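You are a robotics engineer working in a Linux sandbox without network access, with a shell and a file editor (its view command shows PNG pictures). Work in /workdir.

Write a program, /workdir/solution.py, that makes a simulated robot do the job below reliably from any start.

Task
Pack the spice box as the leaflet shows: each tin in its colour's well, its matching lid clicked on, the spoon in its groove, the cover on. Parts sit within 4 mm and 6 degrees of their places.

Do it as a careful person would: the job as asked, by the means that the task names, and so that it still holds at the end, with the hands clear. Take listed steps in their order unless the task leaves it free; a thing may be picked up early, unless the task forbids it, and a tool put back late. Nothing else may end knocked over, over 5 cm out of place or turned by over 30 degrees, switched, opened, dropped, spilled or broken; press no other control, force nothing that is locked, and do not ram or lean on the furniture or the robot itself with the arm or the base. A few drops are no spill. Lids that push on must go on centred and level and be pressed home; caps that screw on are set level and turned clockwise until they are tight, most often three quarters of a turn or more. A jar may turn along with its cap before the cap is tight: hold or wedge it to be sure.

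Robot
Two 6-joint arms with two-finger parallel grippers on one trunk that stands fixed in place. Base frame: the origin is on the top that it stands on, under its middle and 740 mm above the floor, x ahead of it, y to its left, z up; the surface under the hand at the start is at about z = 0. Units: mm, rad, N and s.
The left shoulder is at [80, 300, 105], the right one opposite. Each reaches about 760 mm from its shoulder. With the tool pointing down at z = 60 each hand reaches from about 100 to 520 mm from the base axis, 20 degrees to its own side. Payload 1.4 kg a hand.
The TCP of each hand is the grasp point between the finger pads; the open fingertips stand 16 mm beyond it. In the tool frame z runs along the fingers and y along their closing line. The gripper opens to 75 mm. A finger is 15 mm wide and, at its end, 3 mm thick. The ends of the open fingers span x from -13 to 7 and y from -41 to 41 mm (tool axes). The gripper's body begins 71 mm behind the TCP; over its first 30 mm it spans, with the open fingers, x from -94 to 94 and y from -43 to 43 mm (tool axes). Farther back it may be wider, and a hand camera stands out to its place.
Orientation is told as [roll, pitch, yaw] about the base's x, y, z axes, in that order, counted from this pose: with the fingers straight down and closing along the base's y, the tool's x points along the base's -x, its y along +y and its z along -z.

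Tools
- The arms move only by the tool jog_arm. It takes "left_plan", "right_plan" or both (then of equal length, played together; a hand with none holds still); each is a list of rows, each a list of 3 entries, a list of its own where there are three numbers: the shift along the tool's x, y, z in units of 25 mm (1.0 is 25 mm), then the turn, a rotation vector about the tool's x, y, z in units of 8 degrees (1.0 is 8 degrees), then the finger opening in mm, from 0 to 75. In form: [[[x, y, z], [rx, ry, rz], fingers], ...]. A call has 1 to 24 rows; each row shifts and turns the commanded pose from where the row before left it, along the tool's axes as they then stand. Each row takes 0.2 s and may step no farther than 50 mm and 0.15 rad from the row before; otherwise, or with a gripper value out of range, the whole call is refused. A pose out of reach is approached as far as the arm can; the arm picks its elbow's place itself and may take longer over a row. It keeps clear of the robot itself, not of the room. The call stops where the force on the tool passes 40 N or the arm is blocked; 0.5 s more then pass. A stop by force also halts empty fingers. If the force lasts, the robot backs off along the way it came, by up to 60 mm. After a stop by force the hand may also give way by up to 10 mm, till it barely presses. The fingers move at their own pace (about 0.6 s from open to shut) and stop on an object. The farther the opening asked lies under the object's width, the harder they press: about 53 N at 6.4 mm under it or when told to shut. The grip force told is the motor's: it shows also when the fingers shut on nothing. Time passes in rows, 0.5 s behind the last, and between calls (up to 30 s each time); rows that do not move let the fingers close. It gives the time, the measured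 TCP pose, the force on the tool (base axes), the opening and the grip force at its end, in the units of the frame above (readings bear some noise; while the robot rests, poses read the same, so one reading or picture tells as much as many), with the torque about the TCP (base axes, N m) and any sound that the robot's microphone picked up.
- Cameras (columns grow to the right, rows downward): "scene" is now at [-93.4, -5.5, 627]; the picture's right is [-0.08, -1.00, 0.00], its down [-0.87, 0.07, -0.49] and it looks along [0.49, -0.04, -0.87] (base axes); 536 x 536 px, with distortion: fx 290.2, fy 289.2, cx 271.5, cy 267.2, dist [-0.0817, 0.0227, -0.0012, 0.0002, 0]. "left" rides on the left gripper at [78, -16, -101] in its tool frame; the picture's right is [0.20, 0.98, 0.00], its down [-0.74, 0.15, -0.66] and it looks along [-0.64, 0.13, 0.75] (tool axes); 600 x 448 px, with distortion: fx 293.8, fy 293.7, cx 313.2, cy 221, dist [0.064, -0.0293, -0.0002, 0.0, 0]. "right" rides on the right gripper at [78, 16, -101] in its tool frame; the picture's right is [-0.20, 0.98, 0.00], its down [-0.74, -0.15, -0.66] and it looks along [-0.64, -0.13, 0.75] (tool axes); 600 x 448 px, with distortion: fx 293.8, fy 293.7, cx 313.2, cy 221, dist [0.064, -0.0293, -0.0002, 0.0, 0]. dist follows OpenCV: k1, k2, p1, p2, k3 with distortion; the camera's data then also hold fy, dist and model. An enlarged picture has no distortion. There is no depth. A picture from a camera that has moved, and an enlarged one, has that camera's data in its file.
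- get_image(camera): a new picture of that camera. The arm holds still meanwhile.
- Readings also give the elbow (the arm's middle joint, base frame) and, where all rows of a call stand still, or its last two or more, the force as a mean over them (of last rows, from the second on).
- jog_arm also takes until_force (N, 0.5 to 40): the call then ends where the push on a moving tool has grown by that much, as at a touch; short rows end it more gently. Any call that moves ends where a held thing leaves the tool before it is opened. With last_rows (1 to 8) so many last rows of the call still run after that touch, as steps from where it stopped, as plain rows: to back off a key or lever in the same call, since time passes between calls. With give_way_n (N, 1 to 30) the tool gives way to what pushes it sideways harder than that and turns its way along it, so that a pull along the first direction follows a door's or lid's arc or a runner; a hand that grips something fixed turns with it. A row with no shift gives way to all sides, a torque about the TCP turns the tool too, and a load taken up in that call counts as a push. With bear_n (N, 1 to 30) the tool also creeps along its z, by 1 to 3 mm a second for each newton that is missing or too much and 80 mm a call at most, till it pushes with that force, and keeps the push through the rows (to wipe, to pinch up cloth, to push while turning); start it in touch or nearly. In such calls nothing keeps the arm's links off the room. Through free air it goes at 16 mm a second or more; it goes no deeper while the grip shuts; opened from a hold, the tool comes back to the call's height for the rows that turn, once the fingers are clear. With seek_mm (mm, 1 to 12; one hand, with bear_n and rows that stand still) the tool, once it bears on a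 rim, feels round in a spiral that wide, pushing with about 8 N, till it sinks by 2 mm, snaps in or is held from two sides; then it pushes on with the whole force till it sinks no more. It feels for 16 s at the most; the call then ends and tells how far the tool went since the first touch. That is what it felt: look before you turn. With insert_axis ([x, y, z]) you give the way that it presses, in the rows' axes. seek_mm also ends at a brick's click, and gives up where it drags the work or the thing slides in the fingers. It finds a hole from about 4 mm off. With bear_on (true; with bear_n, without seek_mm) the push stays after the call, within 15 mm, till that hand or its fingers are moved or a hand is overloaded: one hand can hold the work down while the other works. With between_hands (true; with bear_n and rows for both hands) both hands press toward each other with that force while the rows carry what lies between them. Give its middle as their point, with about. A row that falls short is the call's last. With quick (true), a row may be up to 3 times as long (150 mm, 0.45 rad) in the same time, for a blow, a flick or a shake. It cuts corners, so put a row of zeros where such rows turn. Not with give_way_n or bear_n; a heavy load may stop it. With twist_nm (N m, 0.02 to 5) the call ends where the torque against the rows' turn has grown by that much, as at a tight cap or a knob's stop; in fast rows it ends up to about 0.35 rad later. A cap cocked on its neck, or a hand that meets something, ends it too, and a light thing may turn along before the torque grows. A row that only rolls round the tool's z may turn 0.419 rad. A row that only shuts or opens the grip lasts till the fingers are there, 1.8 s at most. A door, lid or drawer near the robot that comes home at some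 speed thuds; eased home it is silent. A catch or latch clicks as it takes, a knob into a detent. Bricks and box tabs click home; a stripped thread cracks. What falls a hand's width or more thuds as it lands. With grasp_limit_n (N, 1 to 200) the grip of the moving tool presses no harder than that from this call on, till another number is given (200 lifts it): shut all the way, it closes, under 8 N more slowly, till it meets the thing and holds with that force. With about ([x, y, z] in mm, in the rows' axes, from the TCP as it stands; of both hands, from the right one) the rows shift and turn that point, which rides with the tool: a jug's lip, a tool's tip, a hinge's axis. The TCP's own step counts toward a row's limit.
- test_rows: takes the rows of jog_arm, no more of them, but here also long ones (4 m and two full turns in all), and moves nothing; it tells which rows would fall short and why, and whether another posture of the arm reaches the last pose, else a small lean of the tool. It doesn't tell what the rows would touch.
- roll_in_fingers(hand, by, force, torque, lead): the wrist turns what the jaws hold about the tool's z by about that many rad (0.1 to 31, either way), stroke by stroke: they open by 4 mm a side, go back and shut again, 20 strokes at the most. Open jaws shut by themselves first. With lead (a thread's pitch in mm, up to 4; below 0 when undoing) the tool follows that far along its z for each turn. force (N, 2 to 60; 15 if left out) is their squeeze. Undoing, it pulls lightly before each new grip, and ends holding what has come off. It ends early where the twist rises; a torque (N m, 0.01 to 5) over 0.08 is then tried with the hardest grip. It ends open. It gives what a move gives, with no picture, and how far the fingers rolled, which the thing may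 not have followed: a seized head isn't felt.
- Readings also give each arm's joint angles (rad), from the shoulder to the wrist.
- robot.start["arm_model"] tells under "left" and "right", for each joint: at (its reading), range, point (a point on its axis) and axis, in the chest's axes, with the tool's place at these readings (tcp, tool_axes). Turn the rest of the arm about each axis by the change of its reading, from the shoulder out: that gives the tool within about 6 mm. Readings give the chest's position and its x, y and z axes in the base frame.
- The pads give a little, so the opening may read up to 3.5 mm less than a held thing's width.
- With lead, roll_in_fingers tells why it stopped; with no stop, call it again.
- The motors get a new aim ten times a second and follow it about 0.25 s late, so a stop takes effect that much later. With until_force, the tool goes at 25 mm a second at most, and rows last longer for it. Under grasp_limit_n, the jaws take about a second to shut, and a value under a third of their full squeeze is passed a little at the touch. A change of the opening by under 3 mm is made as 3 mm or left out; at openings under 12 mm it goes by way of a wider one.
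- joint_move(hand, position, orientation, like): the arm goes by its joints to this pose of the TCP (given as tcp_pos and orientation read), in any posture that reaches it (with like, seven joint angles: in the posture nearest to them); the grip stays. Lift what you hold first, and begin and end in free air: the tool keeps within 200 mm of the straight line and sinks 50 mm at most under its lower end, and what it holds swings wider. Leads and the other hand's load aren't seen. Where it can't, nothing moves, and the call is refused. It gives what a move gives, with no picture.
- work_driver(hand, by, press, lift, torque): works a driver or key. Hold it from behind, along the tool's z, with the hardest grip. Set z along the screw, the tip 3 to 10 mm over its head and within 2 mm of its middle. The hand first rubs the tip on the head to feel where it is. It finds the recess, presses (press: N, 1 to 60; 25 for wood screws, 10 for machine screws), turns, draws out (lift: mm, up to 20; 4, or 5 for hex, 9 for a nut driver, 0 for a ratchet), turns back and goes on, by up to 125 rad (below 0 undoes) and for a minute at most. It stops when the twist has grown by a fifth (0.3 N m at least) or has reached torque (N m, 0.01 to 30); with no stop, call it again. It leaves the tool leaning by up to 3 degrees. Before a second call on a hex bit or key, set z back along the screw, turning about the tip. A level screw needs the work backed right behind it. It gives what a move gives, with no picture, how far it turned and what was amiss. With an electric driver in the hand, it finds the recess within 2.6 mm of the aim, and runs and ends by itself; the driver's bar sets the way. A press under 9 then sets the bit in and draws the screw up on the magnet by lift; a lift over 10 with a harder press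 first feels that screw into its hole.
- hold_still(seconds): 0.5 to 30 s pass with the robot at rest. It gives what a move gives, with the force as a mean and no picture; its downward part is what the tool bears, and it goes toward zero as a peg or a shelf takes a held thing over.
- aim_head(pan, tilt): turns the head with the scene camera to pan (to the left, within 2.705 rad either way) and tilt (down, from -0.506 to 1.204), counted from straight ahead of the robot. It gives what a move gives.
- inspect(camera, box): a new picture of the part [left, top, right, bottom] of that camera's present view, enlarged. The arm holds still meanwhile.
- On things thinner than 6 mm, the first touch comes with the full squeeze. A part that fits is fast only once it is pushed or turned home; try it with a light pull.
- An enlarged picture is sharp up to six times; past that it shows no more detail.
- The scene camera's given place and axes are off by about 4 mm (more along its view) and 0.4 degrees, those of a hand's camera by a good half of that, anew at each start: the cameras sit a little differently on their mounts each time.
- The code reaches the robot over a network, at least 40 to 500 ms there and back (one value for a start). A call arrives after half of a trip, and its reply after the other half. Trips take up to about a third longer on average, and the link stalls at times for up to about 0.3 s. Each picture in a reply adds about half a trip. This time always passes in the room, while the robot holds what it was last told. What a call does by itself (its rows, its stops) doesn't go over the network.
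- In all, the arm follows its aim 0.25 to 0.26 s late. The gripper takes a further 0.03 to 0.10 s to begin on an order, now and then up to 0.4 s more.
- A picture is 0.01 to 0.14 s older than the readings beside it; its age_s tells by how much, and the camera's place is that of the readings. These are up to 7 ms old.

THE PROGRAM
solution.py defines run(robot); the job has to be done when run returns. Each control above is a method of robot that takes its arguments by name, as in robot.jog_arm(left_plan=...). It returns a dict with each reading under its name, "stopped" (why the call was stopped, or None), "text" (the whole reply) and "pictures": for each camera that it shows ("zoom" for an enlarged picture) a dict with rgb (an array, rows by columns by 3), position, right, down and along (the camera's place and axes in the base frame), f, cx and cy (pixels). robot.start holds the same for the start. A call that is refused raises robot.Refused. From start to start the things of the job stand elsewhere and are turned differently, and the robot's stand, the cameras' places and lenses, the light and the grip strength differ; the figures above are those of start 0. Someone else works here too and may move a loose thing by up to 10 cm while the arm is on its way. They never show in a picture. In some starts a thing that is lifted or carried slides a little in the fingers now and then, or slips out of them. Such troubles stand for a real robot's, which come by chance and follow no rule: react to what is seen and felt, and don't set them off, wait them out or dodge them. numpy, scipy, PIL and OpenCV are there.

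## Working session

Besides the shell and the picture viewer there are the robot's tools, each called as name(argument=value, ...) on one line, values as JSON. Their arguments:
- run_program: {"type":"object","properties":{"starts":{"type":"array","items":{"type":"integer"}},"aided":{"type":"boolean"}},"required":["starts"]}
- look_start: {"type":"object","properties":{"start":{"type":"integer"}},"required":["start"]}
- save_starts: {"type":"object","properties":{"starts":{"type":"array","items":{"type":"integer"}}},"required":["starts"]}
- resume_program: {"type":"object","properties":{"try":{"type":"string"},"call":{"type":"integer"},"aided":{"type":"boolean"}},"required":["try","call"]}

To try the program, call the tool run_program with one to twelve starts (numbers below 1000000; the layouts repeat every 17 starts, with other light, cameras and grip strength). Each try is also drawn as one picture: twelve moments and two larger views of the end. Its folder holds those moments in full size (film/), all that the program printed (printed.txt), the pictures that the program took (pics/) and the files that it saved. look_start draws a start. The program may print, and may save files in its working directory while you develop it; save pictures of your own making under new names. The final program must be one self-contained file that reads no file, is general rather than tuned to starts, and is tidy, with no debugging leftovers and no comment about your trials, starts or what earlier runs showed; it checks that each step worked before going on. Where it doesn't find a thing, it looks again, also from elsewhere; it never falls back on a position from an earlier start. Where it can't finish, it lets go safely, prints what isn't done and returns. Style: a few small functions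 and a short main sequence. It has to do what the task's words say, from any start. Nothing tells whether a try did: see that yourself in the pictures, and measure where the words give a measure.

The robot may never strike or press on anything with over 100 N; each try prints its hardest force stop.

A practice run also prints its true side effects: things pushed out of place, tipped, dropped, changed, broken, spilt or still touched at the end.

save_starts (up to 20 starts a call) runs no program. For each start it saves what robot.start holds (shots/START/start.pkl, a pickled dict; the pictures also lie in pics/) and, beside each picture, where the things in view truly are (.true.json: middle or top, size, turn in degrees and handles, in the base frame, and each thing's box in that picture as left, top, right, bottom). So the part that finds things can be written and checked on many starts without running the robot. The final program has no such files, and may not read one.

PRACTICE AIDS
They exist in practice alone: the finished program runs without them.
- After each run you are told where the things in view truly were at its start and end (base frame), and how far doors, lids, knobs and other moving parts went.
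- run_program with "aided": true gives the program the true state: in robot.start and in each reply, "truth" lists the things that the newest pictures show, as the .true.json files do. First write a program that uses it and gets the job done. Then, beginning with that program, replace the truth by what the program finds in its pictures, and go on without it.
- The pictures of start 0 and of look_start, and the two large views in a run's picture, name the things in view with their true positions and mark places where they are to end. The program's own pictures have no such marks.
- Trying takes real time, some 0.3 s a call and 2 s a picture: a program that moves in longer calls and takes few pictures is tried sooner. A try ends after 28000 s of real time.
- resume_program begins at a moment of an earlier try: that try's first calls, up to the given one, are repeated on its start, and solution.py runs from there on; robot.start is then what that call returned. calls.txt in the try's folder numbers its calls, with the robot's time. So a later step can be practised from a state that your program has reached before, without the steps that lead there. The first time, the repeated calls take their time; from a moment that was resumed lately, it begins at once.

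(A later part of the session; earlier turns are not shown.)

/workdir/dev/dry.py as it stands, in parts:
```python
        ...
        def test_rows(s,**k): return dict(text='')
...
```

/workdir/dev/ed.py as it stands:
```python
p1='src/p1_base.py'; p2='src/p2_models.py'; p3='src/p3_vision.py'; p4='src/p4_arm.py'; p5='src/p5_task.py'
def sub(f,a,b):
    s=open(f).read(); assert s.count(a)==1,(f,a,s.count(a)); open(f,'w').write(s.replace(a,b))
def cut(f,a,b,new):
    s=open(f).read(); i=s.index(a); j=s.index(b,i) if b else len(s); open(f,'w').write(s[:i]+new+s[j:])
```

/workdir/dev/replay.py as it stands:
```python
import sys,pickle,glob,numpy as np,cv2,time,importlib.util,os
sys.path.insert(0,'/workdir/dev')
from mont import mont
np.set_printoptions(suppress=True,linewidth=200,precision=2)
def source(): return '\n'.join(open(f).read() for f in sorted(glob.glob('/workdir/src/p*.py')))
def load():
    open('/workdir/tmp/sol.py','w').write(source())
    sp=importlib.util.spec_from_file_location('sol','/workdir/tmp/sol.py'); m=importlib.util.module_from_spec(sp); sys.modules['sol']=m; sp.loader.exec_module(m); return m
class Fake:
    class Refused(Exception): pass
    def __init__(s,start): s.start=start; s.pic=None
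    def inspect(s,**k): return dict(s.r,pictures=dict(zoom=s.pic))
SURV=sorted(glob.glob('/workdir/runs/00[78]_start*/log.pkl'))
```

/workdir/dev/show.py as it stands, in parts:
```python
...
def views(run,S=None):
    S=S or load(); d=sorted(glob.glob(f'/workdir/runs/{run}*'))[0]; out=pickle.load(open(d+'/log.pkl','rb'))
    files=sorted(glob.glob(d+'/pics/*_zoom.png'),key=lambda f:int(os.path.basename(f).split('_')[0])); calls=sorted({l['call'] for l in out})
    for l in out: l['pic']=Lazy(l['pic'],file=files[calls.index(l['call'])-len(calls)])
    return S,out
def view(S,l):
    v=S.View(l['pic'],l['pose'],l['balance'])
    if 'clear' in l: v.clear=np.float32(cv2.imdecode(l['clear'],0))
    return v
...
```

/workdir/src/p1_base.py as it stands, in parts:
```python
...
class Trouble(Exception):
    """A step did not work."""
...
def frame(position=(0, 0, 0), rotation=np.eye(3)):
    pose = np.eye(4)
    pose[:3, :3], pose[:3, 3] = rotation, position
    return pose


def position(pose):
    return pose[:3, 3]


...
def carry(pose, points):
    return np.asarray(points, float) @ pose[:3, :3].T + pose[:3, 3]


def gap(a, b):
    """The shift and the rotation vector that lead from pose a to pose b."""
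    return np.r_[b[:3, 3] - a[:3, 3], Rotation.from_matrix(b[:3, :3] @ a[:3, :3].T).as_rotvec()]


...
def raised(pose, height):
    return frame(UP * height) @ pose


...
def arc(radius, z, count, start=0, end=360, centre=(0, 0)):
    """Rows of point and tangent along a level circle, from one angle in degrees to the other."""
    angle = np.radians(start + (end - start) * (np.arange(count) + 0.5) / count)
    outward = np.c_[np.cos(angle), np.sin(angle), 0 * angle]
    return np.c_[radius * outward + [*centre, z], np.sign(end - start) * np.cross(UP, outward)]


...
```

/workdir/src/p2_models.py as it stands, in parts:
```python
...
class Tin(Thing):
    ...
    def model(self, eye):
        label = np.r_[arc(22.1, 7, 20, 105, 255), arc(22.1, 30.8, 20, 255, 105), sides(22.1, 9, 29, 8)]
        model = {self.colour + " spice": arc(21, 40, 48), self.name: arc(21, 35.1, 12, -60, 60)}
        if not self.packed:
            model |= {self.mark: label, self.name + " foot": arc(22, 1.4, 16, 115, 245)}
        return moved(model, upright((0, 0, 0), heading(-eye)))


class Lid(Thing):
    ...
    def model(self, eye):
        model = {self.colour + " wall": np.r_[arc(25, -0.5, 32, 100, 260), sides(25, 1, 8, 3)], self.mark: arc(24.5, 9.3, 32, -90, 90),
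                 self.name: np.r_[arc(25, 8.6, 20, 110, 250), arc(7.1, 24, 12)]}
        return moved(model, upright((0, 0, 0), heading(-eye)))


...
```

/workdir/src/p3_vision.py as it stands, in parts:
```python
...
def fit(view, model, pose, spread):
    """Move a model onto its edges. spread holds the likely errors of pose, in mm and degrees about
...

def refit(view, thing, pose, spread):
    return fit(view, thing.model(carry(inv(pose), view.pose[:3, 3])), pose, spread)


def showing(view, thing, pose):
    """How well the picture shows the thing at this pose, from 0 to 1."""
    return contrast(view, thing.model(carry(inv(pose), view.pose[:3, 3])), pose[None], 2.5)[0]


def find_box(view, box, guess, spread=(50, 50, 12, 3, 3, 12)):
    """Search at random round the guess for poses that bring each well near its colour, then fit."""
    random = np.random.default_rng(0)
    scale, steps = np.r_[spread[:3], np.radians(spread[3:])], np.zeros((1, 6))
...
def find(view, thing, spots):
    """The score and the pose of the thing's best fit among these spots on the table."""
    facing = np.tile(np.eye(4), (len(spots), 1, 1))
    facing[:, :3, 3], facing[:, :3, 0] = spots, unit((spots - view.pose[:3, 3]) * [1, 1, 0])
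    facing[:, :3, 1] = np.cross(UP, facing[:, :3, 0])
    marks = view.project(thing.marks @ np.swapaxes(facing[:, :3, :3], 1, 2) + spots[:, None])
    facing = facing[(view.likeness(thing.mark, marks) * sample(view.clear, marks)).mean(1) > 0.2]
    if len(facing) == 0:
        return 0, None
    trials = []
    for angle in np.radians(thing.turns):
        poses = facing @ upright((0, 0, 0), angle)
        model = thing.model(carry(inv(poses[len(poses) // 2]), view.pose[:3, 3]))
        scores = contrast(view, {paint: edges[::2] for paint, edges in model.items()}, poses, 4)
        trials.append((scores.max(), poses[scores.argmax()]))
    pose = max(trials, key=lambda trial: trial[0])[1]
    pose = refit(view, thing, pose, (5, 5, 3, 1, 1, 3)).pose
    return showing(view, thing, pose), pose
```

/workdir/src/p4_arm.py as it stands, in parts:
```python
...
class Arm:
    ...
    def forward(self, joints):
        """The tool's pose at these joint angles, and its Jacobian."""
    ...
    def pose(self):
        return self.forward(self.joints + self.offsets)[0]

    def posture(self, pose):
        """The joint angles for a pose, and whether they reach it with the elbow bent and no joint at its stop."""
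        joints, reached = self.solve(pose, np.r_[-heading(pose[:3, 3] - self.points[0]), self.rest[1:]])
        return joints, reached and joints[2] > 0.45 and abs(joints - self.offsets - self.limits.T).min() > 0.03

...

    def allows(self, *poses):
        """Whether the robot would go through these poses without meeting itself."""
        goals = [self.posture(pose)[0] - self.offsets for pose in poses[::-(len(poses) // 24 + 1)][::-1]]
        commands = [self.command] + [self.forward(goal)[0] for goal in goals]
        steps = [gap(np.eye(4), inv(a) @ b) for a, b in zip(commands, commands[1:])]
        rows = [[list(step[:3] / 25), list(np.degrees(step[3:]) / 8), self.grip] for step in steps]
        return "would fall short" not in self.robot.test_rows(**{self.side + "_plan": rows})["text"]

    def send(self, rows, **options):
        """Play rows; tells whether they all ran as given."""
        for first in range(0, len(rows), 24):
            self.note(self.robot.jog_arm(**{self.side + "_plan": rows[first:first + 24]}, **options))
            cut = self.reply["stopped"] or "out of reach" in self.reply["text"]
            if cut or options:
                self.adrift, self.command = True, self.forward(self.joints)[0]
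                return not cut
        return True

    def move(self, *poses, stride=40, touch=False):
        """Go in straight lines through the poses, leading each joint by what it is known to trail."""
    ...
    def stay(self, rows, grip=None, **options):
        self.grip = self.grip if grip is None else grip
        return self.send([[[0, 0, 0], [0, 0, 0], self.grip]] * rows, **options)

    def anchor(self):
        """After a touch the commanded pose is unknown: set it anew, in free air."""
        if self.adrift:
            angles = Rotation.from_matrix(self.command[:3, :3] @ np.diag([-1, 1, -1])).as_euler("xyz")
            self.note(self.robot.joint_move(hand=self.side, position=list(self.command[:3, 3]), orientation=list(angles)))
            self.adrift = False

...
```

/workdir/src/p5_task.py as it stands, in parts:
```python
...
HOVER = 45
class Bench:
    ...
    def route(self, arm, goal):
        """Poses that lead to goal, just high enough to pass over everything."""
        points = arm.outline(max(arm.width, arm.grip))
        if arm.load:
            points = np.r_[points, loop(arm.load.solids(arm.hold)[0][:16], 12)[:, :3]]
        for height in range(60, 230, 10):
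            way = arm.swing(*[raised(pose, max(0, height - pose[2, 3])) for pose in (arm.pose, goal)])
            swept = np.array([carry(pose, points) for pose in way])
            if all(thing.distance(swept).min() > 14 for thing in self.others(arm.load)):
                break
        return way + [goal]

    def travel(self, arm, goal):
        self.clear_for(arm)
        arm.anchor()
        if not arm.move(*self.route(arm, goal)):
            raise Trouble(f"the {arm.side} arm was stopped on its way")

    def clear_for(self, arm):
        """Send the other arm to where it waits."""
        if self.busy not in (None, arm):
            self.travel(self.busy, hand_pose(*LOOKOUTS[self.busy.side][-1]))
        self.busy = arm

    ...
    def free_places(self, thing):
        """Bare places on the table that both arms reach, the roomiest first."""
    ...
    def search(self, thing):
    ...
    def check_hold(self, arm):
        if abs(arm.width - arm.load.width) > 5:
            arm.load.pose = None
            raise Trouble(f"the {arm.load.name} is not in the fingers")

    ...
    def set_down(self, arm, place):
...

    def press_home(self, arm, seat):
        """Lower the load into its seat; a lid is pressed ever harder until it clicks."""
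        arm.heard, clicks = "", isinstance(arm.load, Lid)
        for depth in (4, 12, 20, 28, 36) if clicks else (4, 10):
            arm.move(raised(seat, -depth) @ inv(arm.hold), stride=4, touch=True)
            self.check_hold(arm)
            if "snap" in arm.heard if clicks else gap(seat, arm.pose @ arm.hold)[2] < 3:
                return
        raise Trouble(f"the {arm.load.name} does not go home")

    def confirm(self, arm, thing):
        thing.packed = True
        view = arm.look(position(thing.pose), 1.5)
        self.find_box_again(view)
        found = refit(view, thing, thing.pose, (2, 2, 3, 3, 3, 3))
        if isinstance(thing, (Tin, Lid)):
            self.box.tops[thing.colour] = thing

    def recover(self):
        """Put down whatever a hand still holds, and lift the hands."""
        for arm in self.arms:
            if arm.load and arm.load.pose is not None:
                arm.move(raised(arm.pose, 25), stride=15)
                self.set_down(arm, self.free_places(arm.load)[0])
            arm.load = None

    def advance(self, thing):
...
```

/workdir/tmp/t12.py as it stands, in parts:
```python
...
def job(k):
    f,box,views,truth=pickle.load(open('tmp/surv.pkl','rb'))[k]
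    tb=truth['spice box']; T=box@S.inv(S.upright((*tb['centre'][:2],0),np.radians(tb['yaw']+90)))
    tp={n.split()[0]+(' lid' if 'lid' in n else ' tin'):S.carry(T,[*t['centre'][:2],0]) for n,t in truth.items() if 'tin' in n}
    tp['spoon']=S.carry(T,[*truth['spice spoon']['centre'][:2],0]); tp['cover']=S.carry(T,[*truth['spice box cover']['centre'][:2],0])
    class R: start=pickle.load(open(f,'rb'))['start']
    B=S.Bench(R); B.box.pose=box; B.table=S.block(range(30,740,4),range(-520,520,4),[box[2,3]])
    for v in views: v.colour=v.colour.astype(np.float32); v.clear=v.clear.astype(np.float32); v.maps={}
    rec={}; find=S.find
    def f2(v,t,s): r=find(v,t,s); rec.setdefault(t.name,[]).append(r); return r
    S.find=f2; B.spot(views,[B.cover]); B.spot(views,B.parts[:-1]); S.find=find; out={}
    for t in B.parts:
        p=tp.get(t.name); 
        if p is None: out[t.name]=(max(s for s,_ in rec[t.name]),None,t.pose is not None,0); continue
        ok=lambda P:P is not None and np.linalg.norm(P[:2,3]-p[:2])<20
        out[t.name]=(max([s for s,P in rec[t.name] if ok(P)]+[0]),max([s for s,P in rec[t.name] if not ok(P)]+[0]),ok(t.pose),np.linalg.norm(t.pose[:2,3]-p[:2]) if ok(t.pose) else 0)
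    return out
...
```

```bash
cd /workdir && f=runs/015_start28/out.txt; grep -n "TROUBLE\|SEARCH\|heard\|stopped\|reach" $f | cut -c1-250; grep -B7 "TROUBLE the white tin is not\|TROUBLE the brown lid is not" $f | cut -c1-170 | grep -v "move . travel"; grep -B12 "TROUBLE the brown lid does not" $f | grep "press_home\|look_at_load"| cut -c1-170 | sed -n 1,14p
```

```text
150: 210.4 #150 TROUBLE the red lid does not go home
183: 241.7 #180    > jog_arm {} {'heard': 'snap'}
216: 266.4 #207    > jog_arm {} {'heard': 'snap'}
224: 269.9 #212    > test_rows left hand would fall short: row 11 (row 11: the arm would meet the robot's body; short by 37.0 mm and 0.0 rad; no clear posture reaches the last pose 
230: 276.3 #218    > jog_arm {} {'left hand out of reach, approached as far as the arm can': "row 2 (row 2: the arm would meet the robot's body; short by 5.0 mm and 0.0 rad)"}
232: 276.3 #218 TROUBLE the fingers met something at the yellow lid
234: 276.3 #219    > test_rows left hand would fall short: row 1, 2, 4 (row 1: the arm would meet the robot's body; short by 32.0 mm and 0.0 rad; another posture of the arm reaches 
235: 276.3 #220    > test_rows left hand would fall short: row 1, 2, 3, 5 (row 1: the arm would meet the robot's body; short by 32.0 mm and 0.0 rad; no clear posture reaches the las
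236: 276.3 #221    > test_rows left hand would fall short: row 1, 5 (row 1: the arm would meet the robot's body; short by 32.0 mm and 0.0 rad; another posture of the arm reaches the
237: 276.3 #222    > test_rows left hand would fall short: row 1, 2, 3, 4, 6 (row 1: the arm would meet the robot's body; short by 32.0 mm and 0.0 rad; no clear posture reaches the 
238: 276.3 #223    > test_rows left hand would fall short: row 1, 6 (row 1: the arm would meet the robot's body; short by 32.0 mm and 0.0 rad; another posture of the arm reaches the
240: 276.3 #225    > test_rows left hand would fall short: row 1 (row 1: the arm would meet the robot's body; short by 32.0 mm and 0.0 rad; another posture of the arm reaches the la
242: 276.3 #227    > test_rows left hand would fall short: row 1 (row 1: the arm would meet the robot's body; short by 32.0 mm and 0.0 rad; another posture of the arm reaches the la
244: 276.3 #229    > test_rows left hand would fall short: row 1 (row 1: the arm would meet the robot's body; short by 32.0 mm and 0.0 rad; another posture of the arm reaches the la
245: 276.3 #230    > test_rows left hand would fall short: row 1, 2, 3, 5 (row 1: the arm would meet the robot's body; short by 32.0 mm and 0.0 rad; another posture of the arm reach
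246: 276.3 #231    > test_rows left hand would fall short: row 1 (row 1: the arm would meet the robot's body; short by 32.0 mm and 0.0 rad; another posture of the arm reaches the la
248: 276.3 #233    > test_rows left hand would fall short: row 1 (row 1: the arm would meet the robot's body; short by 32.0 mm and 0.0 rad; another posture of the arm reaches the la
250: 276.3 #235    > test_rows left hand would fall short: row 1 (row 1: the arm would meet the robot's body; short by 32.0 mm and 0.0 rad; another posture of the arm reaches the la
252: 276.3 #237    > test_rows left hand would fall short: row 1 (row 1: the arm would meet the robot's body; short by 32.0 mm and 0.0 rad; another posture of the arm reaches the la
254: 276.3 #239    > test_rows left hand would fall short: row 1, 2, 4 (row 1: the arm would meet the robot's body; short by 32.0 mm and 0.0 rad; no clear posture reaches the last p
255: 276.3 #240    > test_rows left hand would fall short: row 1, 2, 3, 5 (row 1: the arm would meet the robot's body; short by 32.0 mm and 0.0 rad; no clear posture reaches the las
256: 276.3 #241    > test_rows left hand would fall short: row 1, 5 (row 1: the arm would meet the robot's body; short by 32.0 mm and 0.0 rad; another posture of the arm reaches the
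257: 276.3 #242    > test_rows left hand would fall short: row 1, 6 (row 1: the arm would meet the robot's body; short by 32.0 mm and 0.0 rad; another posture of the arm reaches the
259: 276.3 #244    > test_rows left hand would fall short: row 1 (row 1: the arm would meet the robot's body; short by 32.0 mm and 0.0 rad; another posture of the arm reaches the la
261: 276.3 #246    > test_rows left hand would fall short: row 1, 2, 3, 4, 6 (row 1: the arm would meet the robot's body; short by 32.0 mm and 0.0 rad; no clear posture reaches the 
262: 276.3 #247    > test_rows left hand would fall short: row 1 (row 1: the arm would meet the robot's body; short by 32.0 mm and 0.0 rad; another posture of the arm reaches the la
264: 276.3 #249    > test_rows left hand would fall short: row 1 (row 1: the arm would meet the robot's body; short by 32.0 mm and 0.0 rad; another posture of the arm reaches the la
266: 276.3 #251    > test_rows left hand would fall short: row 1 (row 1: the arm would meet the robot's body; short by 32.0 mm and 0.0 rad; another posture of the arm reaches the la
268: 276.3 #253    > test_rows left hand would fall short: row 1 (row 1: the arm would meet the robot's body; short by 32.0 mm and 0.0 rad; another posture of the arm reaches the la
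270: 276.3 #255    > test_rows left hand would fall short: row 1 (row 1: the arm would meet the robot's body; short by 32.0 mm and 0.0 rad; another posture of the arm reaches the la
272: 276.3 #257    > test_rows left hand would fall short: row 1 (row 1: the arm would meet the robot's body; short by 32.0 mm and 0.0 rad; another posture of the arm reaches the la
274: 276.3 #259    > test_rows left hand would fall short: row 1, 5 (row 1: the arm would meet the robot's body; short by 32.0 mm and 0.0 rad; another posture of the arm reaches the
275: 276.3 #260    > test_rows left hand would fall short: row 1, 6 (row 1: the arm would meet the robot's body; short by 32.0 mm and 0.0 rad; another posture of the arm reaches the
277: 276.3 #262    > test_rows left hand would fall short: row 1 (row 1: the arm would meet the robot's body; short by 32.0 mm and 0.0 rad; another posture of the arm reaches the la
279: 276.3 #264    > test_rows left hand would fall short: row 1, 2, 3, 5 (row 1: the arm would meet the robot's body; short by 32.0 mm and 0.0 rad; no clear posture reaches the las
280: 276.3 #265    > test_rows left hand would fall short: row 1 (row 1: the arm would meet the robot's body; short by 32.0 mm and 0.0 rad; another posture of the arm reaches the la
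282: 276.3 #267    > test_rows left hand would fall short: row 1, 2, 3, 5 (row 1: the arm would meet the robot's body; short by 32.0 mm and 0.0 rad; no clear posture reaches the las
283: 276.3 #268    > test_rows left hand would fall short: row 1 (row 1: the arm would meet the robot's body; short by 32.0 mm and 0.0 rad; another posture of the arm reaches the la
284: 276.3 #269    > test_rows left hand would fall short: row 1 (row 1: the arm would meet the robot's body; short by 32.0 mm and 0.0 rad; another posture of the arm reaches the la
285: 276.3 #270    > test_rows left hand would fall short: row 1 (row 1: the arm would meet the robot's body; short by 32.0 mm and 0.0 rad; another posture of the arm reaches the la
286: 276.3 #271    > test_rows left hand would fall short: row 1 (row 1: the arm would meet the robot's body; short by 32.0 mm and 0.0 rad; another posture of the arm reaches the la
288: 276.3 #273    > test_rows left hand would fall short: row 1 (row 1: the arm would meet the robot's body; short by 32.0 mm and 0.0 rad; another posture of the arm reaches the la
290: 276.3 #275    > test_rows left hand would fall short: row 1 (row 1: the arm would meet the robot's body; short by 32.0 mm and 0.0 rad; another posture of the arm reaches the la
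292: 276.3 #277    > test_rows left hand would fall short: row 1 (row 1: the arm would meet the robot's body; short by 32.0 mm and 0.0 rad; another posture of the arm reaches the la
294: 276.3 #279    > test_rows left hand would fall short: row 1, 2, 4 (row 1: the arm would meet the robot's body; short by 32.0 mm and 0.0 rad; another posture of the arm reaches 
295: 276.3 #280    > test_rows left hand would fall short: row 1, 2, 3, 5 (row 1: the arm would meet the robot's body; short by 32.0 mm and 0.0 rad; no clear posture reaches the las
296: 276.3 #281    > test_rows left hand would fall short: row 1, 5 (row 1: the arm would meet the robot's body; short by 32.0 mm and 0.0 rad; another posture of the arm reaches the
297: 276.3 #282    > test_rows left hand would fall short: row 1, 2, 3, 4, 6 (row 1: the arm would meet the robot's body; short by 32.0 mm and 0.0 rad; no clear posture reaches the 
298: 276.3 #283    > test_rows left hand would fall short: row 1, 6 (row 1: the arm would meet the robot's body; short by 32.0 mm and 0.0 rad; another posture of the arm reaches the
300: 276.3 #285    > test_rows left hand would fall short: row 1 (row 1: the arm would meet the robot's body; short by 32.0 mm and 0.0 rad; another posture of the arm reaches the la
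302: 276.3 #287    > test_rows left hand would fall short: row 1 (row 1: the arm would meet the robot's body; short by 32.0 mm and 0.0 rad; another posture of the arm reaches the la
304: 276.3 #289    > test_rows left hand would fall short: row 1 (row 1: the arm would meet the robot's body; short by 32.0 mm and 0.0 rad; another posture of the arm reaches the la
305: 276.3 #290    > test_rows left hand would fall short: row 1, 2, 3, 5 (row 1: the arm would meet the robot's body; short by 32.0 mm and 0.0 rad; another posture of the arm reach
306: 276.3 #291    > test_rows left hand would fall short: row 1 (row 1: the arm would meet the robot's body; short by 32.0 mm and 0.0 rad; another posture of the arm reaches the la
308: 276.3 #293    > test_rows left hand would fall short: row 1 (row 1: the arm would meet the robot's body; short by 32.0 mm and 0.0 rad; another posture of the arm reaches the la
310: 276.3 #295    > test_rows left hand would fall short: row 1 (row 1: the arm would meet the robot's body; short by 32.0 mm and 0.0 rad; another posture of the arm reaches the la
312: 276.3 #297    > test_rows left hand would fall short: row 1 (row 1: the arm would meet the robot's body; short by 32.0 mm and 0.0 rad; another posture of the arm reaches the la
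314: 276.3 #299    > test_rows left hand would fall short: row 1, 2, 4 (row 1: the arm would meet the robot's body; short by 32.0 mm and 0.0 rad; no clear posture reaches the last p
315: 276.3 #300    > test_rows left hand would fall short: row 1, 2, 3, 5 (row 1: the arm would meet the robot's body; short by 32.0 mm and 0.0 rad; no clear posture reaches the las
316: 276.3 #301    > test_rows left hand would fall short: row 1, 5 (row 1: the arm would meet the robot's body; short by 32.0 mm and 0.0 rad; another posture of the arm reaches the
317: 276.3 #302    > test_rows left hand would fall short: row 1, 6 (row 1: the arm would meet the robot's body; short by 32.0 mm and 0.0 rad; another posture of the arm reaches the
319: 276.3 #304    > test_rows left hand would fall short: row 1 (row 1: the arm would meet the robot's body; short by 32.0 mm and 0.0 rad; another posture of the arm reaches the la
321: 276.3 #306    > test_rows left hand would fall short: row 1, 2, 3, 4, 6 (row 1: the arm would meet the robot's body; short by 32.0 mm and 0.0 rad; no clear posture reaches the 
322: 276.3 #307    > test_rows left hand would fall short: row 1 (row 1: the arm would meet the robot's body; short by 32.0 mm and 0.0 rad; another posture of the arm reaches the la
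324: 276.3 #309    > test_rows left hand would fall short: row 1 (row 1: the arm would meet the robot's body; short by 32.0 mm and 0.0 rad; another posture of the arm reaches the la
326: 276.3 #311    > test_rows left hand would fall short: row 1 (row 1: the arm would meet the robot's body; short by 32.0 mm and 0.0 rad; another posture of the arm reaches the la
328: 276.3 #313    > test_rows left hand would fall short: row 1 (row 1: the arm would meet the robot's body; short by 32.0 mm and 0.0 rad; another posture of the arm reaches the la
330: 276.3 #315    > test_rows left hand would fall short: row 1 (row 1: the arm would meet the robot's body; short by 32.0 mm and 0.0 rad; another posture of the arm reaches the la
332: 276.3 #317    > test_rows left hand would fall short: row 1 (row 1: the arm would meet the robot's body; short by 32.0 mm and 0.0 rad; another posture of the arm reaches the la
334: 276.3 #319    > test_rows left hand would fall short: row 1, 5 (row 1: the arm would meet the robot's body; short by 32.0 mm and 0.0 rad; another posture of the arm reaches the
335: 276.3 #320    > test_rows left hand would fall short: row 1, 6 (row 1: the arm would meet the robot's body; short by 32.0 mm and 0.0 rad; another posture of the arm reaches the
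337: 276.3 #322    > test_rows left hand would fall short: row 1 (row 1: the arm would meet the robot's body; short by 32.0 mm and 0.0 rad; another posture of the arm reaches the la
339: 276.3 #324    > test_rows left hand would fall short: row 1, 2, 3, 5 (row 1: the arm would meet the robot's body; short by 32.0 mm and 0.0 rad; no clear posture reaches the las
340: 276.3 #325    > test_rows left hand would fall short: row 1 (row 1: the arm would meet the robot's body; short by 32.0 mm and 0.0 rad; another posture of the arm reaches the la
342: 276.3 #327    > test_rows left hand would fall short: row 1, 2, 3, 5 (row 1: the arm would meet the robot's body; short by 32.0 mm and 0.0 rad; no clear posture reaches the las
343: 276.3 #328    > test_rows left hand would fall short: row 1 (row 1: the arm would meet the robot's body; short by 32.0 mm and 0.0 rad; another posture of the arm reaches the la
344: 276.3 #329    > test_rows left hand would fall short: row 1 (row 1: the arm would meet the robot's body; short by 32.0 mm and 0.0 rad; another posture of the arm reaches the la
345: 276.3 #330    > test_rows left hand would fall short: row 1 (row 1: the arm would meet the robot's body; short by 32.0 mm and 0.0 rad; another posture of the arm reaches the la
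346: 276.3 #331    > test_rows left hand would fall short: row 1 (row 1: the arm would meet the robot's body; short by 32.0 mm and 0.0 rad; another posture of the arm reaches the la
348: 276.3 #333    > test_rows left hand would fall short: row 1 (row 1: the arm would meet the robot's body; short by 32.0 mm and 0.0 rad; another posture of the arm reaches the la
350: 276.3 #335    > test_rows left hand would fall short: row 1 (row 1: the arm would meet the robot's body; short by 32.0 mm and 0.0 rad; another posture of the arm reaches the la
352: 276.3 #337    > test_rows left hand would fall short: row 1 (row 1: the arm would meet the robot's body; short by 32.0 mm and 0.0 rad; another posture of the arm reaches the la
354: 276.3 #339    > test_rows left hand would fall short: row 1, 3, 6 (row 1: the arm would meet the robot's body; short by 32.0 mm and 0.0 rad; no clear posture reaches the last p
355: 276.3 #340    > test_rows left hand would fall short: row 1, 7 (row 1: the arm would meet the robot's body; short by 32.0 mm and 0.0 rad; no clear posture reaches the last pose
357: 276.3 #342    > test_rows left hand would fall short: row 1 (row 1: the arm would meet the robot's body; short by 32.0 mm and 0.0 rad; another posture of the arm reaches the la
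359: 276.3 #344    > test_rows left hand would fall short: row 1 (row 1: the arm would meet the robot's body; short by 32.0 mm and 0.0 rad; another posture of the arm reaches the la
361: 276.3 #346    > test_rows left hand would fall short: row 1 (row 1: the arm would meet the robot's body; short by 32.0 mm and 0.0 rad; another posture of the arm reaches the la
362: 276.3 #347    > test_rows left hand would fall short: row 1 (row 1: the arm would meet the robot's body; short by 32.0 mm and 0.0 rad; another posture of the arm reaches the la
363: 276.3 #348    > test_rows left hand would fall short: row 1 (row 1: the arm would meet the robot's body; short by 32.0 mm and 0.0 rad; another posture of the arm reaches the la
364: 276.3 #349    > test_rows left hand would fall short: row 1 (row 1: the arm would meet the robot's body; short by 32.0 mm and 0.0 rad; another posture of the arm reaches the la
365: 276.3 #350    > test_rows left hand would fall short: row 1 (row 1: the arm would meet the robot's body; short by 32.0 mm and 0.0 rad; another posture of the arm reaches the la
366: 276.3 #351    > test_rows left hand would fall short: row 1 (row 1: the arm would meet the robot's body; short by 32.0 mm and 0.0 rad; another posture of the arm reaches the la
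367: 276.3 #352    > test_rows left hand would fall short: row 1, 2, 3, 4 (row 1: the arm would meet the robot's body; short by 32.0 mm and 0.0 rad; another posture of the arm reach
368: 276.3 #353    > test_rows left hand would fall short: row 1 (row 1: the arm would meet the robot's body; short by 32.0 mm and 0.0 rad; another posture of the arm reaches the la
370: 276.3 #355    > test_rows left hand would fall short: row 1 (row 1: the arm would meet the robot's body; short by 32.0 mm and 0.0 rad; another posture of the arm reaches the la
372: 276.3 #357    > test_rows left hand would fall short: row 1 (row 1: the arm would meet the robot's body; short by 32.0 mm and 0.0 rad; another posture of the arm reaches the la
374: 276.3 #359    > test_rows left hand would fall short: row 1, 2, 3, 6 (row 1: the arm would meet the robot's body; short by 32.0 mm and 0.0 rad; no clear posture reaches the las
375: 276.3 #360    > test_rows left hand would fall short: row 1, 5, 7 (row 1: the arm would meet the robot's body; short by 32.0 mm and 0.0 rad; no clear posture reaches the last p
376: 276.3 #361    > test_rows left hand would fall short: row 1 (row 1: the arm would meet the robot's body; short by 32.0 mm and 0.0 rad; another posture of the arm reaches the la
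379: 276.3 #364    > test_rows left hand would fall short: row 1 (row 1: the arm would meet the robot's body; short by 32.0 mm and 0.0 rad; another posture of the arm reaches the la
381: 276.3 #366    > test_rows left hand would fall short: row 1 (row 1: the arm would meet the robot's body; short by 32.0 mm and 0.0 rad; another posture of the arm reaches the la
382: 276.3 #367    > test_rows left hand would fall short: row 1 (row 1: the arm would meet the robot's body; short by 32.0 mm and 0.0 rad; another posture of the arm reaches the la
383: 276.3 #368    > test_rows left hand would fall short: row 1 (row 1: the arm would meet the robot's body; short by 32.0 mm and 0.0 rad; another posture of the arm reaches the la
384: 276.3 #369    > test_rows left hand would fall short: row 1 (row 1: the arm would meet the robot's body; short by 32.0 mm and 0.0 rad; another posture of the arm reaches the la
385: 276.3 #370    > test_rows left hand would fall short: row 1 (row 1: the arm would meet the robot's body; short by 32.0 mm and 0.0 rad; another posture of the arm reaches the la
386: 276.3 #371    > test_rows left hand would fall short: row 1, 2, 3 (row 1: the arm would meet the robot's body; short by 32.0 mm and 0.0 rad; another posture of the arm reaches 
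388: 276.3 #373    > test_rows left hand would fall short: row 1 (row 1: the arm would meet the robot's body; short by 32.0 mm and 0.0 rad; another posture of the arm reaches the la
389: 276.3 #374    > test_rows left hand would fall short: row 1 (row 1: the arm would meet the robot's body; short by 32.0 mm and 0.0 rad; another posture of the arm reaches the la
390: 276.3 #375    > test_rows left hand would fall short: row 1 (row 1: the arm would meet the robot's body; short by 32.0 mm and 0.0 rad; another posture of the arm reaches the la
391: 276.3 #376    > test_rows left hand would fall short: row 1 (row 1: the arm would meet the robot's body; short by 32.0 mm and 0.0 rad; another posture of the arm reaches the la
393: 276.3 #378    > test_rows left hand would fall short: row 1 (row 1: the arm would meet the robot's body; short by 32.0 mm and 0.0 rad; another posture of the arm reaches the la
394: 276.3 #379    > test_rows left hand would fall short: row 1, 2, 3, 4, 7 (row 1: the arm would meet the robot's body; short by 32.0 mm and 0.0 rad; no clear posture reaches the 
395: 276.3 #380    > test_rows left hand would fall short: row 1, 5, 6, 8 (row 1: the arm would meet the robot's body; short by 32.0 mm and 0.0 rad; no clear posture reaches the las
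397: 276.3 #382    > test_rows left hand would fall short: row 1 (row 1: the arm would meet the robot's body; short by 32.0 mm and 0.0 rad; another posture of the arm reaches the la
399: 276.3 #384    > test_rows left hand would fall short: row 1 (row 1: the arm would meet the robot's body; short by 32.0 mm and 0.0 rad; another posture of the arm reaches the la
400: 276.3 #385    > test_rows left hand would fall short: row 1 (row 1: the arm would meet the robot's body; short by 32.0 mm and 0.0 rad; another posture of the arm reaches the la
402: 276.3 #387    > test_rows left hand would fall short: row 1 (row 1: the arm would meet the robot's body; short by 32.0 mm and 0.0 rad; another posture of the arm reaches the la
405: 276.3 #390    > test_rows left hand would fall short: row 1, 2, 3, 4 (row 1: the arm would meet the robot's body; short by 32.0 mm and 0.0 rad; another posture of the arm reach
407: 276.3 #392    > test_rows left hand would fall short: row 1 (row 1: the arm would meet the robot's body; short by 32.0 mm and 0.0 rad; another posture of the arm reaches the la
408: 276.3 #393    > test_rows left hand would fall short: row 1 (row 1: the arm would meet the robot's body; short by 32.0 mm and 0.0 rad; another posture of the arm reaches the la
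409: 276.3 #394    > test_rows left hand would fall short: row 1 (row 1: the arm would meet the robot's body; short by 32.0 mm and 0.0 rad; another posture of the arm reaches the la
411: 276.3 #396    > test_rows left hand would fall short: row 1 (row 1: the arm would meet the robot's body; short by 32.0 mm and 0.0 rad; another posture of the arm reaches the la
412: 276.3 #397    > test_rows left hand would fall short: row 1 (row 1: the arm would meet the robot's body; short by 32.0 mm and 0.0 rad; another posture of the arm reaches the la
413: 276.3 #398    > test_rows left hand would fall short: row 1 (row 1: the arm would meet the robot's body; short by 32.0 mm and 0.0 rad; another posture of the arm reaches the la
414: 276.3 #399    > test_rows left hand would fall short: row 1, 2, 3, 4, 5, 8 (row 1: the arm would meet the robot's body; short by 32.0 mm and 0.0 rad; no clear posture reaches t
415: 276.3 #400    > test_rows left hand would fall short: row 1, 4, 5, 6, 8 (row 1: the arm would meet the robot's body; short by 32.0 mm and 0.0 rad; no clear posture reaches the 
418: 276.3 #403    > test_rows left hand would fall short: row 1 (row 1: the arm would meet the robot's body; short by 32.0 mm and 0.0 rad; another posture of the arm reaches the la
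420: 276.3 #405    > test_rows left hand would fall short: row 1 (row 1: the arm would meet the robot's body; short by 32.0 mm and 0.0 rad; another posture of the arm reaches the la
421: 276.3 #406    > test_rows left hand would fall short: row 1 (row 1: the arm would meet the robot's body; short by 32.0 mm and 0.0 rad; another posture of the arm reaches the la
422: 276.3 #406 TROUBLE no hand can take the yellow lid
424: 276.3 #406   SEARCH yellow lid
447: 376.0 #448    > test_rows left hand would fall short: row 12 (row 12: the arm would meet the robot's body; short by 39.0 mm and 0.0 rad; no clear posture reaches the last pose 
453: 381.6 #454    > jog_arm {} {'left hand out of reach, approached as far as the arm can': "row 1 (row 1: the arm would meet the robot's body; short by 11.0 mm and 0.017 rad)"}
455: 381.6 #454 TROUBLE the fingers met something at the yellow lid
457: 381.6 #455    > test_rows left hand would fall short: row 4 (row 4: the arm would meet the robot's body; short by 20.0 mm and 0.0 rad; another posture of the arm reaches the la
458: 381.6 #456    > test_rows left hand would fall short: row 5 (row 5: the arm would meet the robot's body; short by 26.0 mm and 0.0 rad; no clear posture reaches the last pose fr
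487: 408.8 #482 TROUBLE the yellow lid does not go home
520: 440.9 #512    > jog_arm {} {'heard': 'snap'}
562: 476.3 #545 TROUBLE the white tin is not where it was
568: 480.7 #549 TROUBLE the white tin is not where it was
689: 607.5 #657 TROUBLE the brown lid does not go home
724: 640.8 #688 TROUBLE the brown lid does not go home
759: 673.6 #719 TROUBLE the brown lid does not go home
794: 706.9 #750 TROUBLE the brown lid does not go home
795: 708.2 #751    > jog_arm {} {'heard': 'snap'}
810: 721.7 #763 TROUBLE the brown lid is not where it was
 468.2 #540       fit confirm brown tin v123 1.00/60 sc0.32 d [ 1.5 -0.8 -1.2] [-0.4  0.5 -0. ] at [398.4  36.8   3.5]
 468.2 #540 == advance white tin [ 386.8 -405.6    0.6]
 472.8 #542   pick right white tin [ 385.6 -400.5   42.7] yaw -71 lean 21 roll -1
 476.3 #544       fit look_at white tin v124 0.33/44 sc0.07 d [ 6.1  4.6 -0.3] [-1.   1.2  1.3] at [ 392.9 -401.     0.3]
 476.3 #545    spot white tin[ 294 -448    3]
 476.3 #545 TROUBLE the white tin is not where it was
 476.3 #545 == advance white tin [ 293.9 -447.8    3.2]
 476.3 #546   pick right white tin [ 291.3 -444.6   45.5] yaw -32 lean 19 roll -2
 480.7 #548       fit look_at white tin v126 0.06/8 sc0.02 d [ 3.2 -1.6  0.5] [-0.7 -0.2 -0.1] at [ 297.1 -449.4    3.7]
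 480.7 #549    spot white tin[ 388 -396   -3]
 480.7 #549 TROUBLE the white tin is not where it was
--
 716.5 #757       move l let_go [197.7 -39.9  55.3] err [ 0.3 -0.7  4.2] [-0.5 -0.2 -0.1] F [-0.3, 0.9, 4.8] w 14.40
 720.0 #759       move l let_go [199.1 -40.6 104.8] err [ 1.  -0.9  2.9] [-0.5 -0.3  0.1] F [0.2, 0.2, -1.2] w 26.30
 720.0 #759 == advance brown lid [200.  -40.   -4.7]
 720.0 #760   pick left brown lid [198.5 -35.8  24.5] yaw -71 lean 20 roll 0
 721.7 #762       fit look_at brown lid v187 0.34/35 sc0.17 d [  2.  -10.3  -2.6] [ 0.3  0.8 -0.2] at [202.  -50.3  -7.2]
 721.7 #763    spot brown lid[206 -55  -8]
 721.7 #763 TROUBLE the brown lid is not where it was
 596.6 #650       fit look_at_load brown lid v160 0.91/78 sc0.40 d [-0.4  0.  -0.1] [ 0.3 -0.2  0.9] at [398.  37.  60.]
 597.9 #652       fit look_at_load brown lid v161 0.90/77 sc0.47 d [-0.   0.  -0.1] [-0.   0.   0.1] at [398.2  37.1  50.5]
 600.0 #653       move l press_home [393.9  38.8  61.4] err [ 0.9 -1.3  3.7] [-0.1 -0.5  0. ] F [0.1, -0.3, 5.6] w 14.10
 601.3 #654       move l press_home [393.9  38.8  53.4] err [ 1.7 -0.6 11.4] [-0.5 -0.8  0. ] F [0.1, -0.4, 8.8] w 14.10
 603.0 #655       move l press_home [393.9  38.8  45.4] err [ 1.2 -1.9 18.5] [-0.7 -1.1  0.1] F [-0.7, 1.2, 10.6] w 14.10
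 605.0 #656       move l press_home [393.9  38.8  37.4] err [ 2.1 -0.6 25.6] [-1.3 -1.3 -0.2] F [-3.2, 2.3, 14.1] w 13.70
 607.5 #657       move l press_home [393.9  38.8  29.4] err [ 1.1 -2.1 33.2] [-1.7 -2.  -0.1] F [-3.5, 3.6, 17.9] w 13.70
 629.7 #681       fit look_at_load brown lid v168 0.90/77 sc0.42 d [-0.6 -0.1  0. ] [ 0.3 -0.1  0.1] at [394.8  38.   59.1]
 631.0 #683       fit look_at_load brown lid v169 0.92/78 sc0.46 d [-0.3 -0.1 -0. ] [ 0.  -0.1 -0.5] at [396.5  35.7  52.8]
 633.2 #684       move l press_home [392.2  37.4  61.7] err [1.5 0.2 3.3] [-0.  -0.2  0.1] F [1.8, 0.7, 5.5] w 13.70
 634.6 #685       move l press_home [392.2  37.4  53.7] err [ 1.1 -0.7 10.7] [-0.2 -0.5 -0.1] F [-0.8, 0.7, 8.8] w 13.70
 636.2 #686       move l press_home [392.2  37.4  45.7] err [ 1.9  0.3 17.9] [-0.5 -0.8  0.1] F [-1.7, 1.8, 12.1] w 13.70
 638.3 #687       move l press_home [392.2  37.4  37.7] err [ 0.7 -1.6 25.5] [-0.8 -1.4 -0.1] F [-2.2, 1.3, 15.0] w 13.70
 640.8 #688       move l press_home [392.2  37.4  29.7] err [ 2.4  0.2 32.7] [-1.6 -2.   0.2] F [-3.3, 2.9, 14.7] w 14.10
```

```bash
cd /workdir && cat > dev/sum.py <<'E'
# sum.py RUNGLOB [pattern] [before] : compact view of out.txt
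import sys,glob,re
pat=sys.argv[2] if len(sys.argv)>2 else 'TROUBLE|SEARCH|stopped|out of reach|Traceback'; nb=int(sys.argv[3]) if len(sys.argv)>3 else 0; mx=int(sys.argv[4]) if len(sys.argv)>4 else 14
for d in sorted(glob.glob('/workdir/runs/'+sys.argv[1]+'*')):
    L=[l.rstrip() for l in open(d+'/out.txt') if 'test_rows' not in l]; print(d.split('/')[-1],L[-1][:12]); n=0; last=-1
    for i,l in enumerate(L):
        if re.search(pat,l):
            for j in range(max(i-nb,last+1),i+1):
                n+=1
                if n<=mx: print(re.sub(r'\s+',' ',L[j])[:165])
            last=i
    if n>mx: print('  ...',n-mx,'more')
E
python dev/show.py 015_start28 124 125 126 128
```

```text
(no output)
```

View /workdir/tmp/a.png

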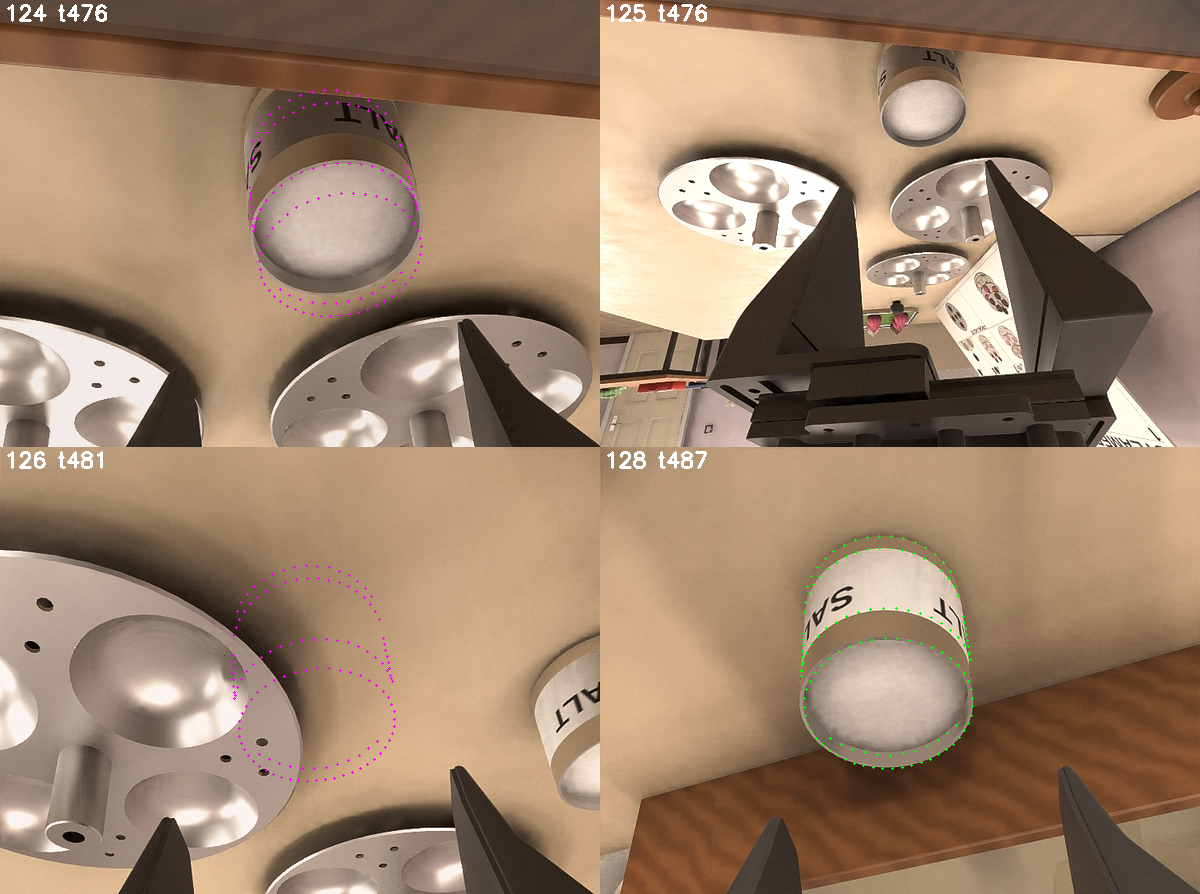

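```bash
cd /workdir && python - <<'E'
import sys; sys.path.insert(0,'dev')
from ed import *
cut(p3,'def refit(','def showing(','''def refit(view, thing, pose, spread):
    """Fit a thing near a pose; if it matches badly there, try a little to each side too."""
    def attempt(start):
        return fit(view, thing.model(carry(inv(start), position(view.pose))), start, spread)

    found = attempt(pose)
    if found.share < 0.7:
        found = max([found] + [attempt(pose @ frame(shift)) for shift in arc(1.8 * spread[0], 0, 6)[:, :3]], key=lambda one: one.count)
    return found


''')
sub(p3,'''    pose = refit(view, thing, pose, (5, 5, 3, 1, 1, 3)).pose
    return showing(view, thing, pose), pose''','''    found = refit(view, thing, pose, (5, 5, 3, 1, 1, 3))
    return showing(view, thing, found.pose) * found.share, found.pose''')
cut(p5,'    def press_home(','    def confirm(','''    def press_home(self, arm, seat):
        """Lower the load into its seat; a lid is pressed ever harder until it clicks."""
        arm.heard = ""
        arm.move(raised(seat, -6) @ inv(arm.hold), stride=4, touch=True)
        home = gap(seat, arm.pose @ arm.hold)[2] < 3
        if isinstance(arm.load, Lid):
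            for force in (16, 24, 31):
                if "snap" not in arm.heard:
                    arm.stay(7, bear_n=force, insert_axis=list(-arm.pose[2, :3]))
            arm.anchor()
            home = "snap" in arm.heard
        self.check_hold(arm)
        if not home:
            raise Trouble(f"the {arm.load.name} does not go home")

''')
sub(p5,'''        self.clear_for(arm)
        return arm.allows(*self.route(arm, raised(hand, HOVER)), hand)''','''        """Whether the arm gets to this pose without meeting the robot, and with some room to spare."""
        self.clear_for(arm)
        around = [frame(shift) @ hand for shift in arc(10, -5, 4)[:, :3]]
        return arm.allows(self.route(arm, raised(hand, HOVER)) + around + [raised(hand, HOVER + 15)])''')
cut(p4,'    def allows(','    def send(','''    def allows(self, poses):
        """Whether the robot would go through these poses without meeting itself."""
        commands = [self.command] + [self.forward(self.posture(pose)[0] - self.offsets)[0] for pose in poses[-24:]]
        steps = [gap(np.eye(4), inv(a) @ b) for a, b in zip(commands, commands[1:])]
        rows = [[list(step[:3] / 25), list(np.degrees(step[3:]) / 8), self.grip] for step in steps]
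        return "would fall short" not in self.robot.test_rows(**{self.side + "_plan": rows})["text"]

''')
sub(p5,'''        if not arm.move(*self.route(arm, goal)):
            raise''','''        arrived = arm.move(*self.route(arm, goal))
        if arm.load:
            self.check_hold(arm)
        if not arrived:
            raise''')
sub(p5,'''            arm.load.pose = None
            raise Trouble(f"the {arm.load.name} is not in the fingers")''','''            lost, arm.load.pose, arm.load = arm.load, None, None
            raise Trouble(f"the {lost.name} is not in the fingers")''')
sub(p5,'''            if arm.load and arm.load.pose is not None:
                arm.move(raised(arm.pose, 25), stride=15)
                self.set_down(arm, self.free_places(arm.load)[0])
            arm.load = None
''','''            if arm.load:
                arm.move(raised(arm.pose, 25), stride=15)
                self.set_down(arm, self.free_places(arm.load)[0])
''')
E
time python tmp/t12.py
```

```text
multiprocessing.pool.RemoteTraceback: 
"""
Traceback (most recent call last):
  File "/workdir/tmp/t12.py", line 15, in job
    S.find=f2; B.spot(views,[B.cover]); B.spot(views,B.parts[:-1]); S.find=find; out={}
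               ~~~~~~^^^^^^^^^^^^^^^^^
  File "/workdir/tmp/sol.py", line 777, in spot
    finds += [(*find(view, thing, near), thing) for thing in things]
                ~~~~^^^^^^^^^^^^^^^^^^^
  File "/workdir/tmp/t12.py", line 14, in f2
    def f2(v,t,s): r=find(v,t,s); rec.setdefault(t.name,[]).append(r); return r
                     ~~~~^^^^^^^
  File "/workdir/tmp/sol.py", line 487, in find
    found = refit(view, thing, pose, (5, 5, 3, 1, 1, 3))
  File "/workdir/tmp/sol.py", line 443, in refit
    found = attempt(pose)
  File "/workdir/tmp/sol.py", line 441, in attempt
    return fit(view, thing.model(carry(inv(start), position(view.pose))), start, spread)
  File "/workdir/tmp/sol.py", line 414, in fit
    merit, seen = np.concatenate([trace(view, paint, uv[paints == paint], inward[paints == paint], steps) for paint in model], axis=1)
                                  ~~~~~^^^^^^^^^^^^^^^^^^^^^^^^^^^^^^^^^^^^^^^^^^^^^^^^^^^^^^^^^^^^^^^^^^
  File "/workdir/tmp/sol.py", line 387, in trace
    change = sum(sample(view.tone, probes + k * along + across) - sample(view.tone, probes + k * along - across) for k in (-1, 0, 1))
  File "/workdir/tmp/sol.py", line 387, in <genexpr>
    change = sum(sample(view.tone, probes + k * along + across) - sample(view.tone, probes + k * along - across) for k in (-1, 0, 1))
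                        ^^^^^^^^^
AttributeError: 'View' object has no attribute 'tone'
"""

The above exception was the direct cause of the following exception:

Traceback (most recent call last):
  File "/workdir/tmp/t12.py", line 22, in <module>
    O=Pool(2).map(job,range(12))
AttributeError: 'View' object has no attribute 'tone'

real	0m3.013s
user	0m3.499s
sys	0m1.644s
```

```bash
cd /workdir && sed -i 's/v.maps={}$/v.maps={}; v.tone=np.log(v.colour+.15)@S.TONES/' tmp/t12.py && time python tmp/t12.py 2>&1 | tail -22; ls runs/015_start17 | head -20
```

```text
red tin     55/ 5  58/15  60/26  60/29  60/23  47/24  52/24  51/26  58/27  58/27  58/30  52/22  maxerr 10
black tin   44/ 7  47/ 6  58/34  49/28  50/ 7  47/ 6  54/ 9  56/ 9  56/ 7  51/ 8  57/ 7  56/ 7  maxerr 10
yellow tin  61/ 2  63/20  63/25  65/25  63/25  62/25  58/22  63/23  65/25  60/28  66/28  55/27  maxerr 11
red lid     78/30  73/35  75/37  79/33  77/29  74/24  76/36  76/35  76/30  77/29  79/36  80/33  maxerr 12
black lid   80/29  77/39  79/38  79/34  76/26  77/36  83/41  81/44  81/34  84/44  76/41  84/39  maxerr 9
yellow lid  72/34  72/29  75/31  89/29  70/27  67/27  89/25  81/36  77/39  72/29  73/25  84/31  maxerr 3
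brown tin   50/17  65/10  63/18  61/23  61/20  54/25  62/22  56/19  60/20  56/19  59/16  62/19  maxerr 4
white tin   38/10  50/10  45/12  43/11  51/11  41/ 9  44/ 8  47/ 9  43/13  40/14  51/11  32/ 9  maxerr 12
green tin   57/ 2  60/ 8  57/ 6  53/ 0  56/ 9  63/12  57/ 9  57/ 8  54/10  62/10  58/ 7  61/11  maxerr 4
brown lid   78/--  82/--  77/--  68/--  78/--  67/--  83/--  79/--  82/--  80/--  67/--  83/--  maxerr 0
white lid   37/--! 46/--  62/22  44/--! 62/--  58/23  61/--  62/--  62/22  51/29  48/--  52/--  maxerr 5
green lid   75/23  84/29  77/ 1  81/29  79/24  82/23  79/26  77/27  79/17  79/30  84/29  75/28  maxerr 9
blue tin     0/ 8!  0/13! 37/ 6  34/ 8  34/ 5   0/ 9! 43/ 5  41/ 6  37/ 5  24/11! 33/ 6  36/ 8  maxerr 5
purple tin  58/ 6  68/25  67/35  65/33  65/ 6  55/32  56/33  60/35  58/33  59/33  61/33  57/33  maxerr 5
orange tin   0/18! 57/30  59/25  59/26  47/28  58/22  56/19  59/24  55/22  58/16  60/21  55/26  maxerr 10
blue lid    83/--  83/--  71/--  84/--  68/--  71/--  76/--  74/--  74/--  74/--  79/--  80/--  maxerr 0
purple lid  83/--  82/--  81/--  77/--  81/--  73/--  83/--  83/--  82/--  87/--  78/--  84/--  maxerr 0
orange lid  76/--  75/--  73/--  71/--  69/--  73/--  76/--  75/--  75/--  73/--  74/--  75/--  maxerr 0
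spoon       81/18  80/16  73/18  63/21  64/45  72/22  73/19  75/57  73/16  79/ 9  84/50  74/21  maxerr 5
cover       51/13  50/ 5  38/14  53/ 6  36/ 5  52/11  52/11  52/ 7  52/ 9  54/23  37/22  53/ 7  maxerr 10
calls.txt
film
film.png
log.pkl
moves.pkl
out.txt
pics
printed.txt
solution.py
real	9m17.589s
user	18m9.240s
sys	0m2.655s
```

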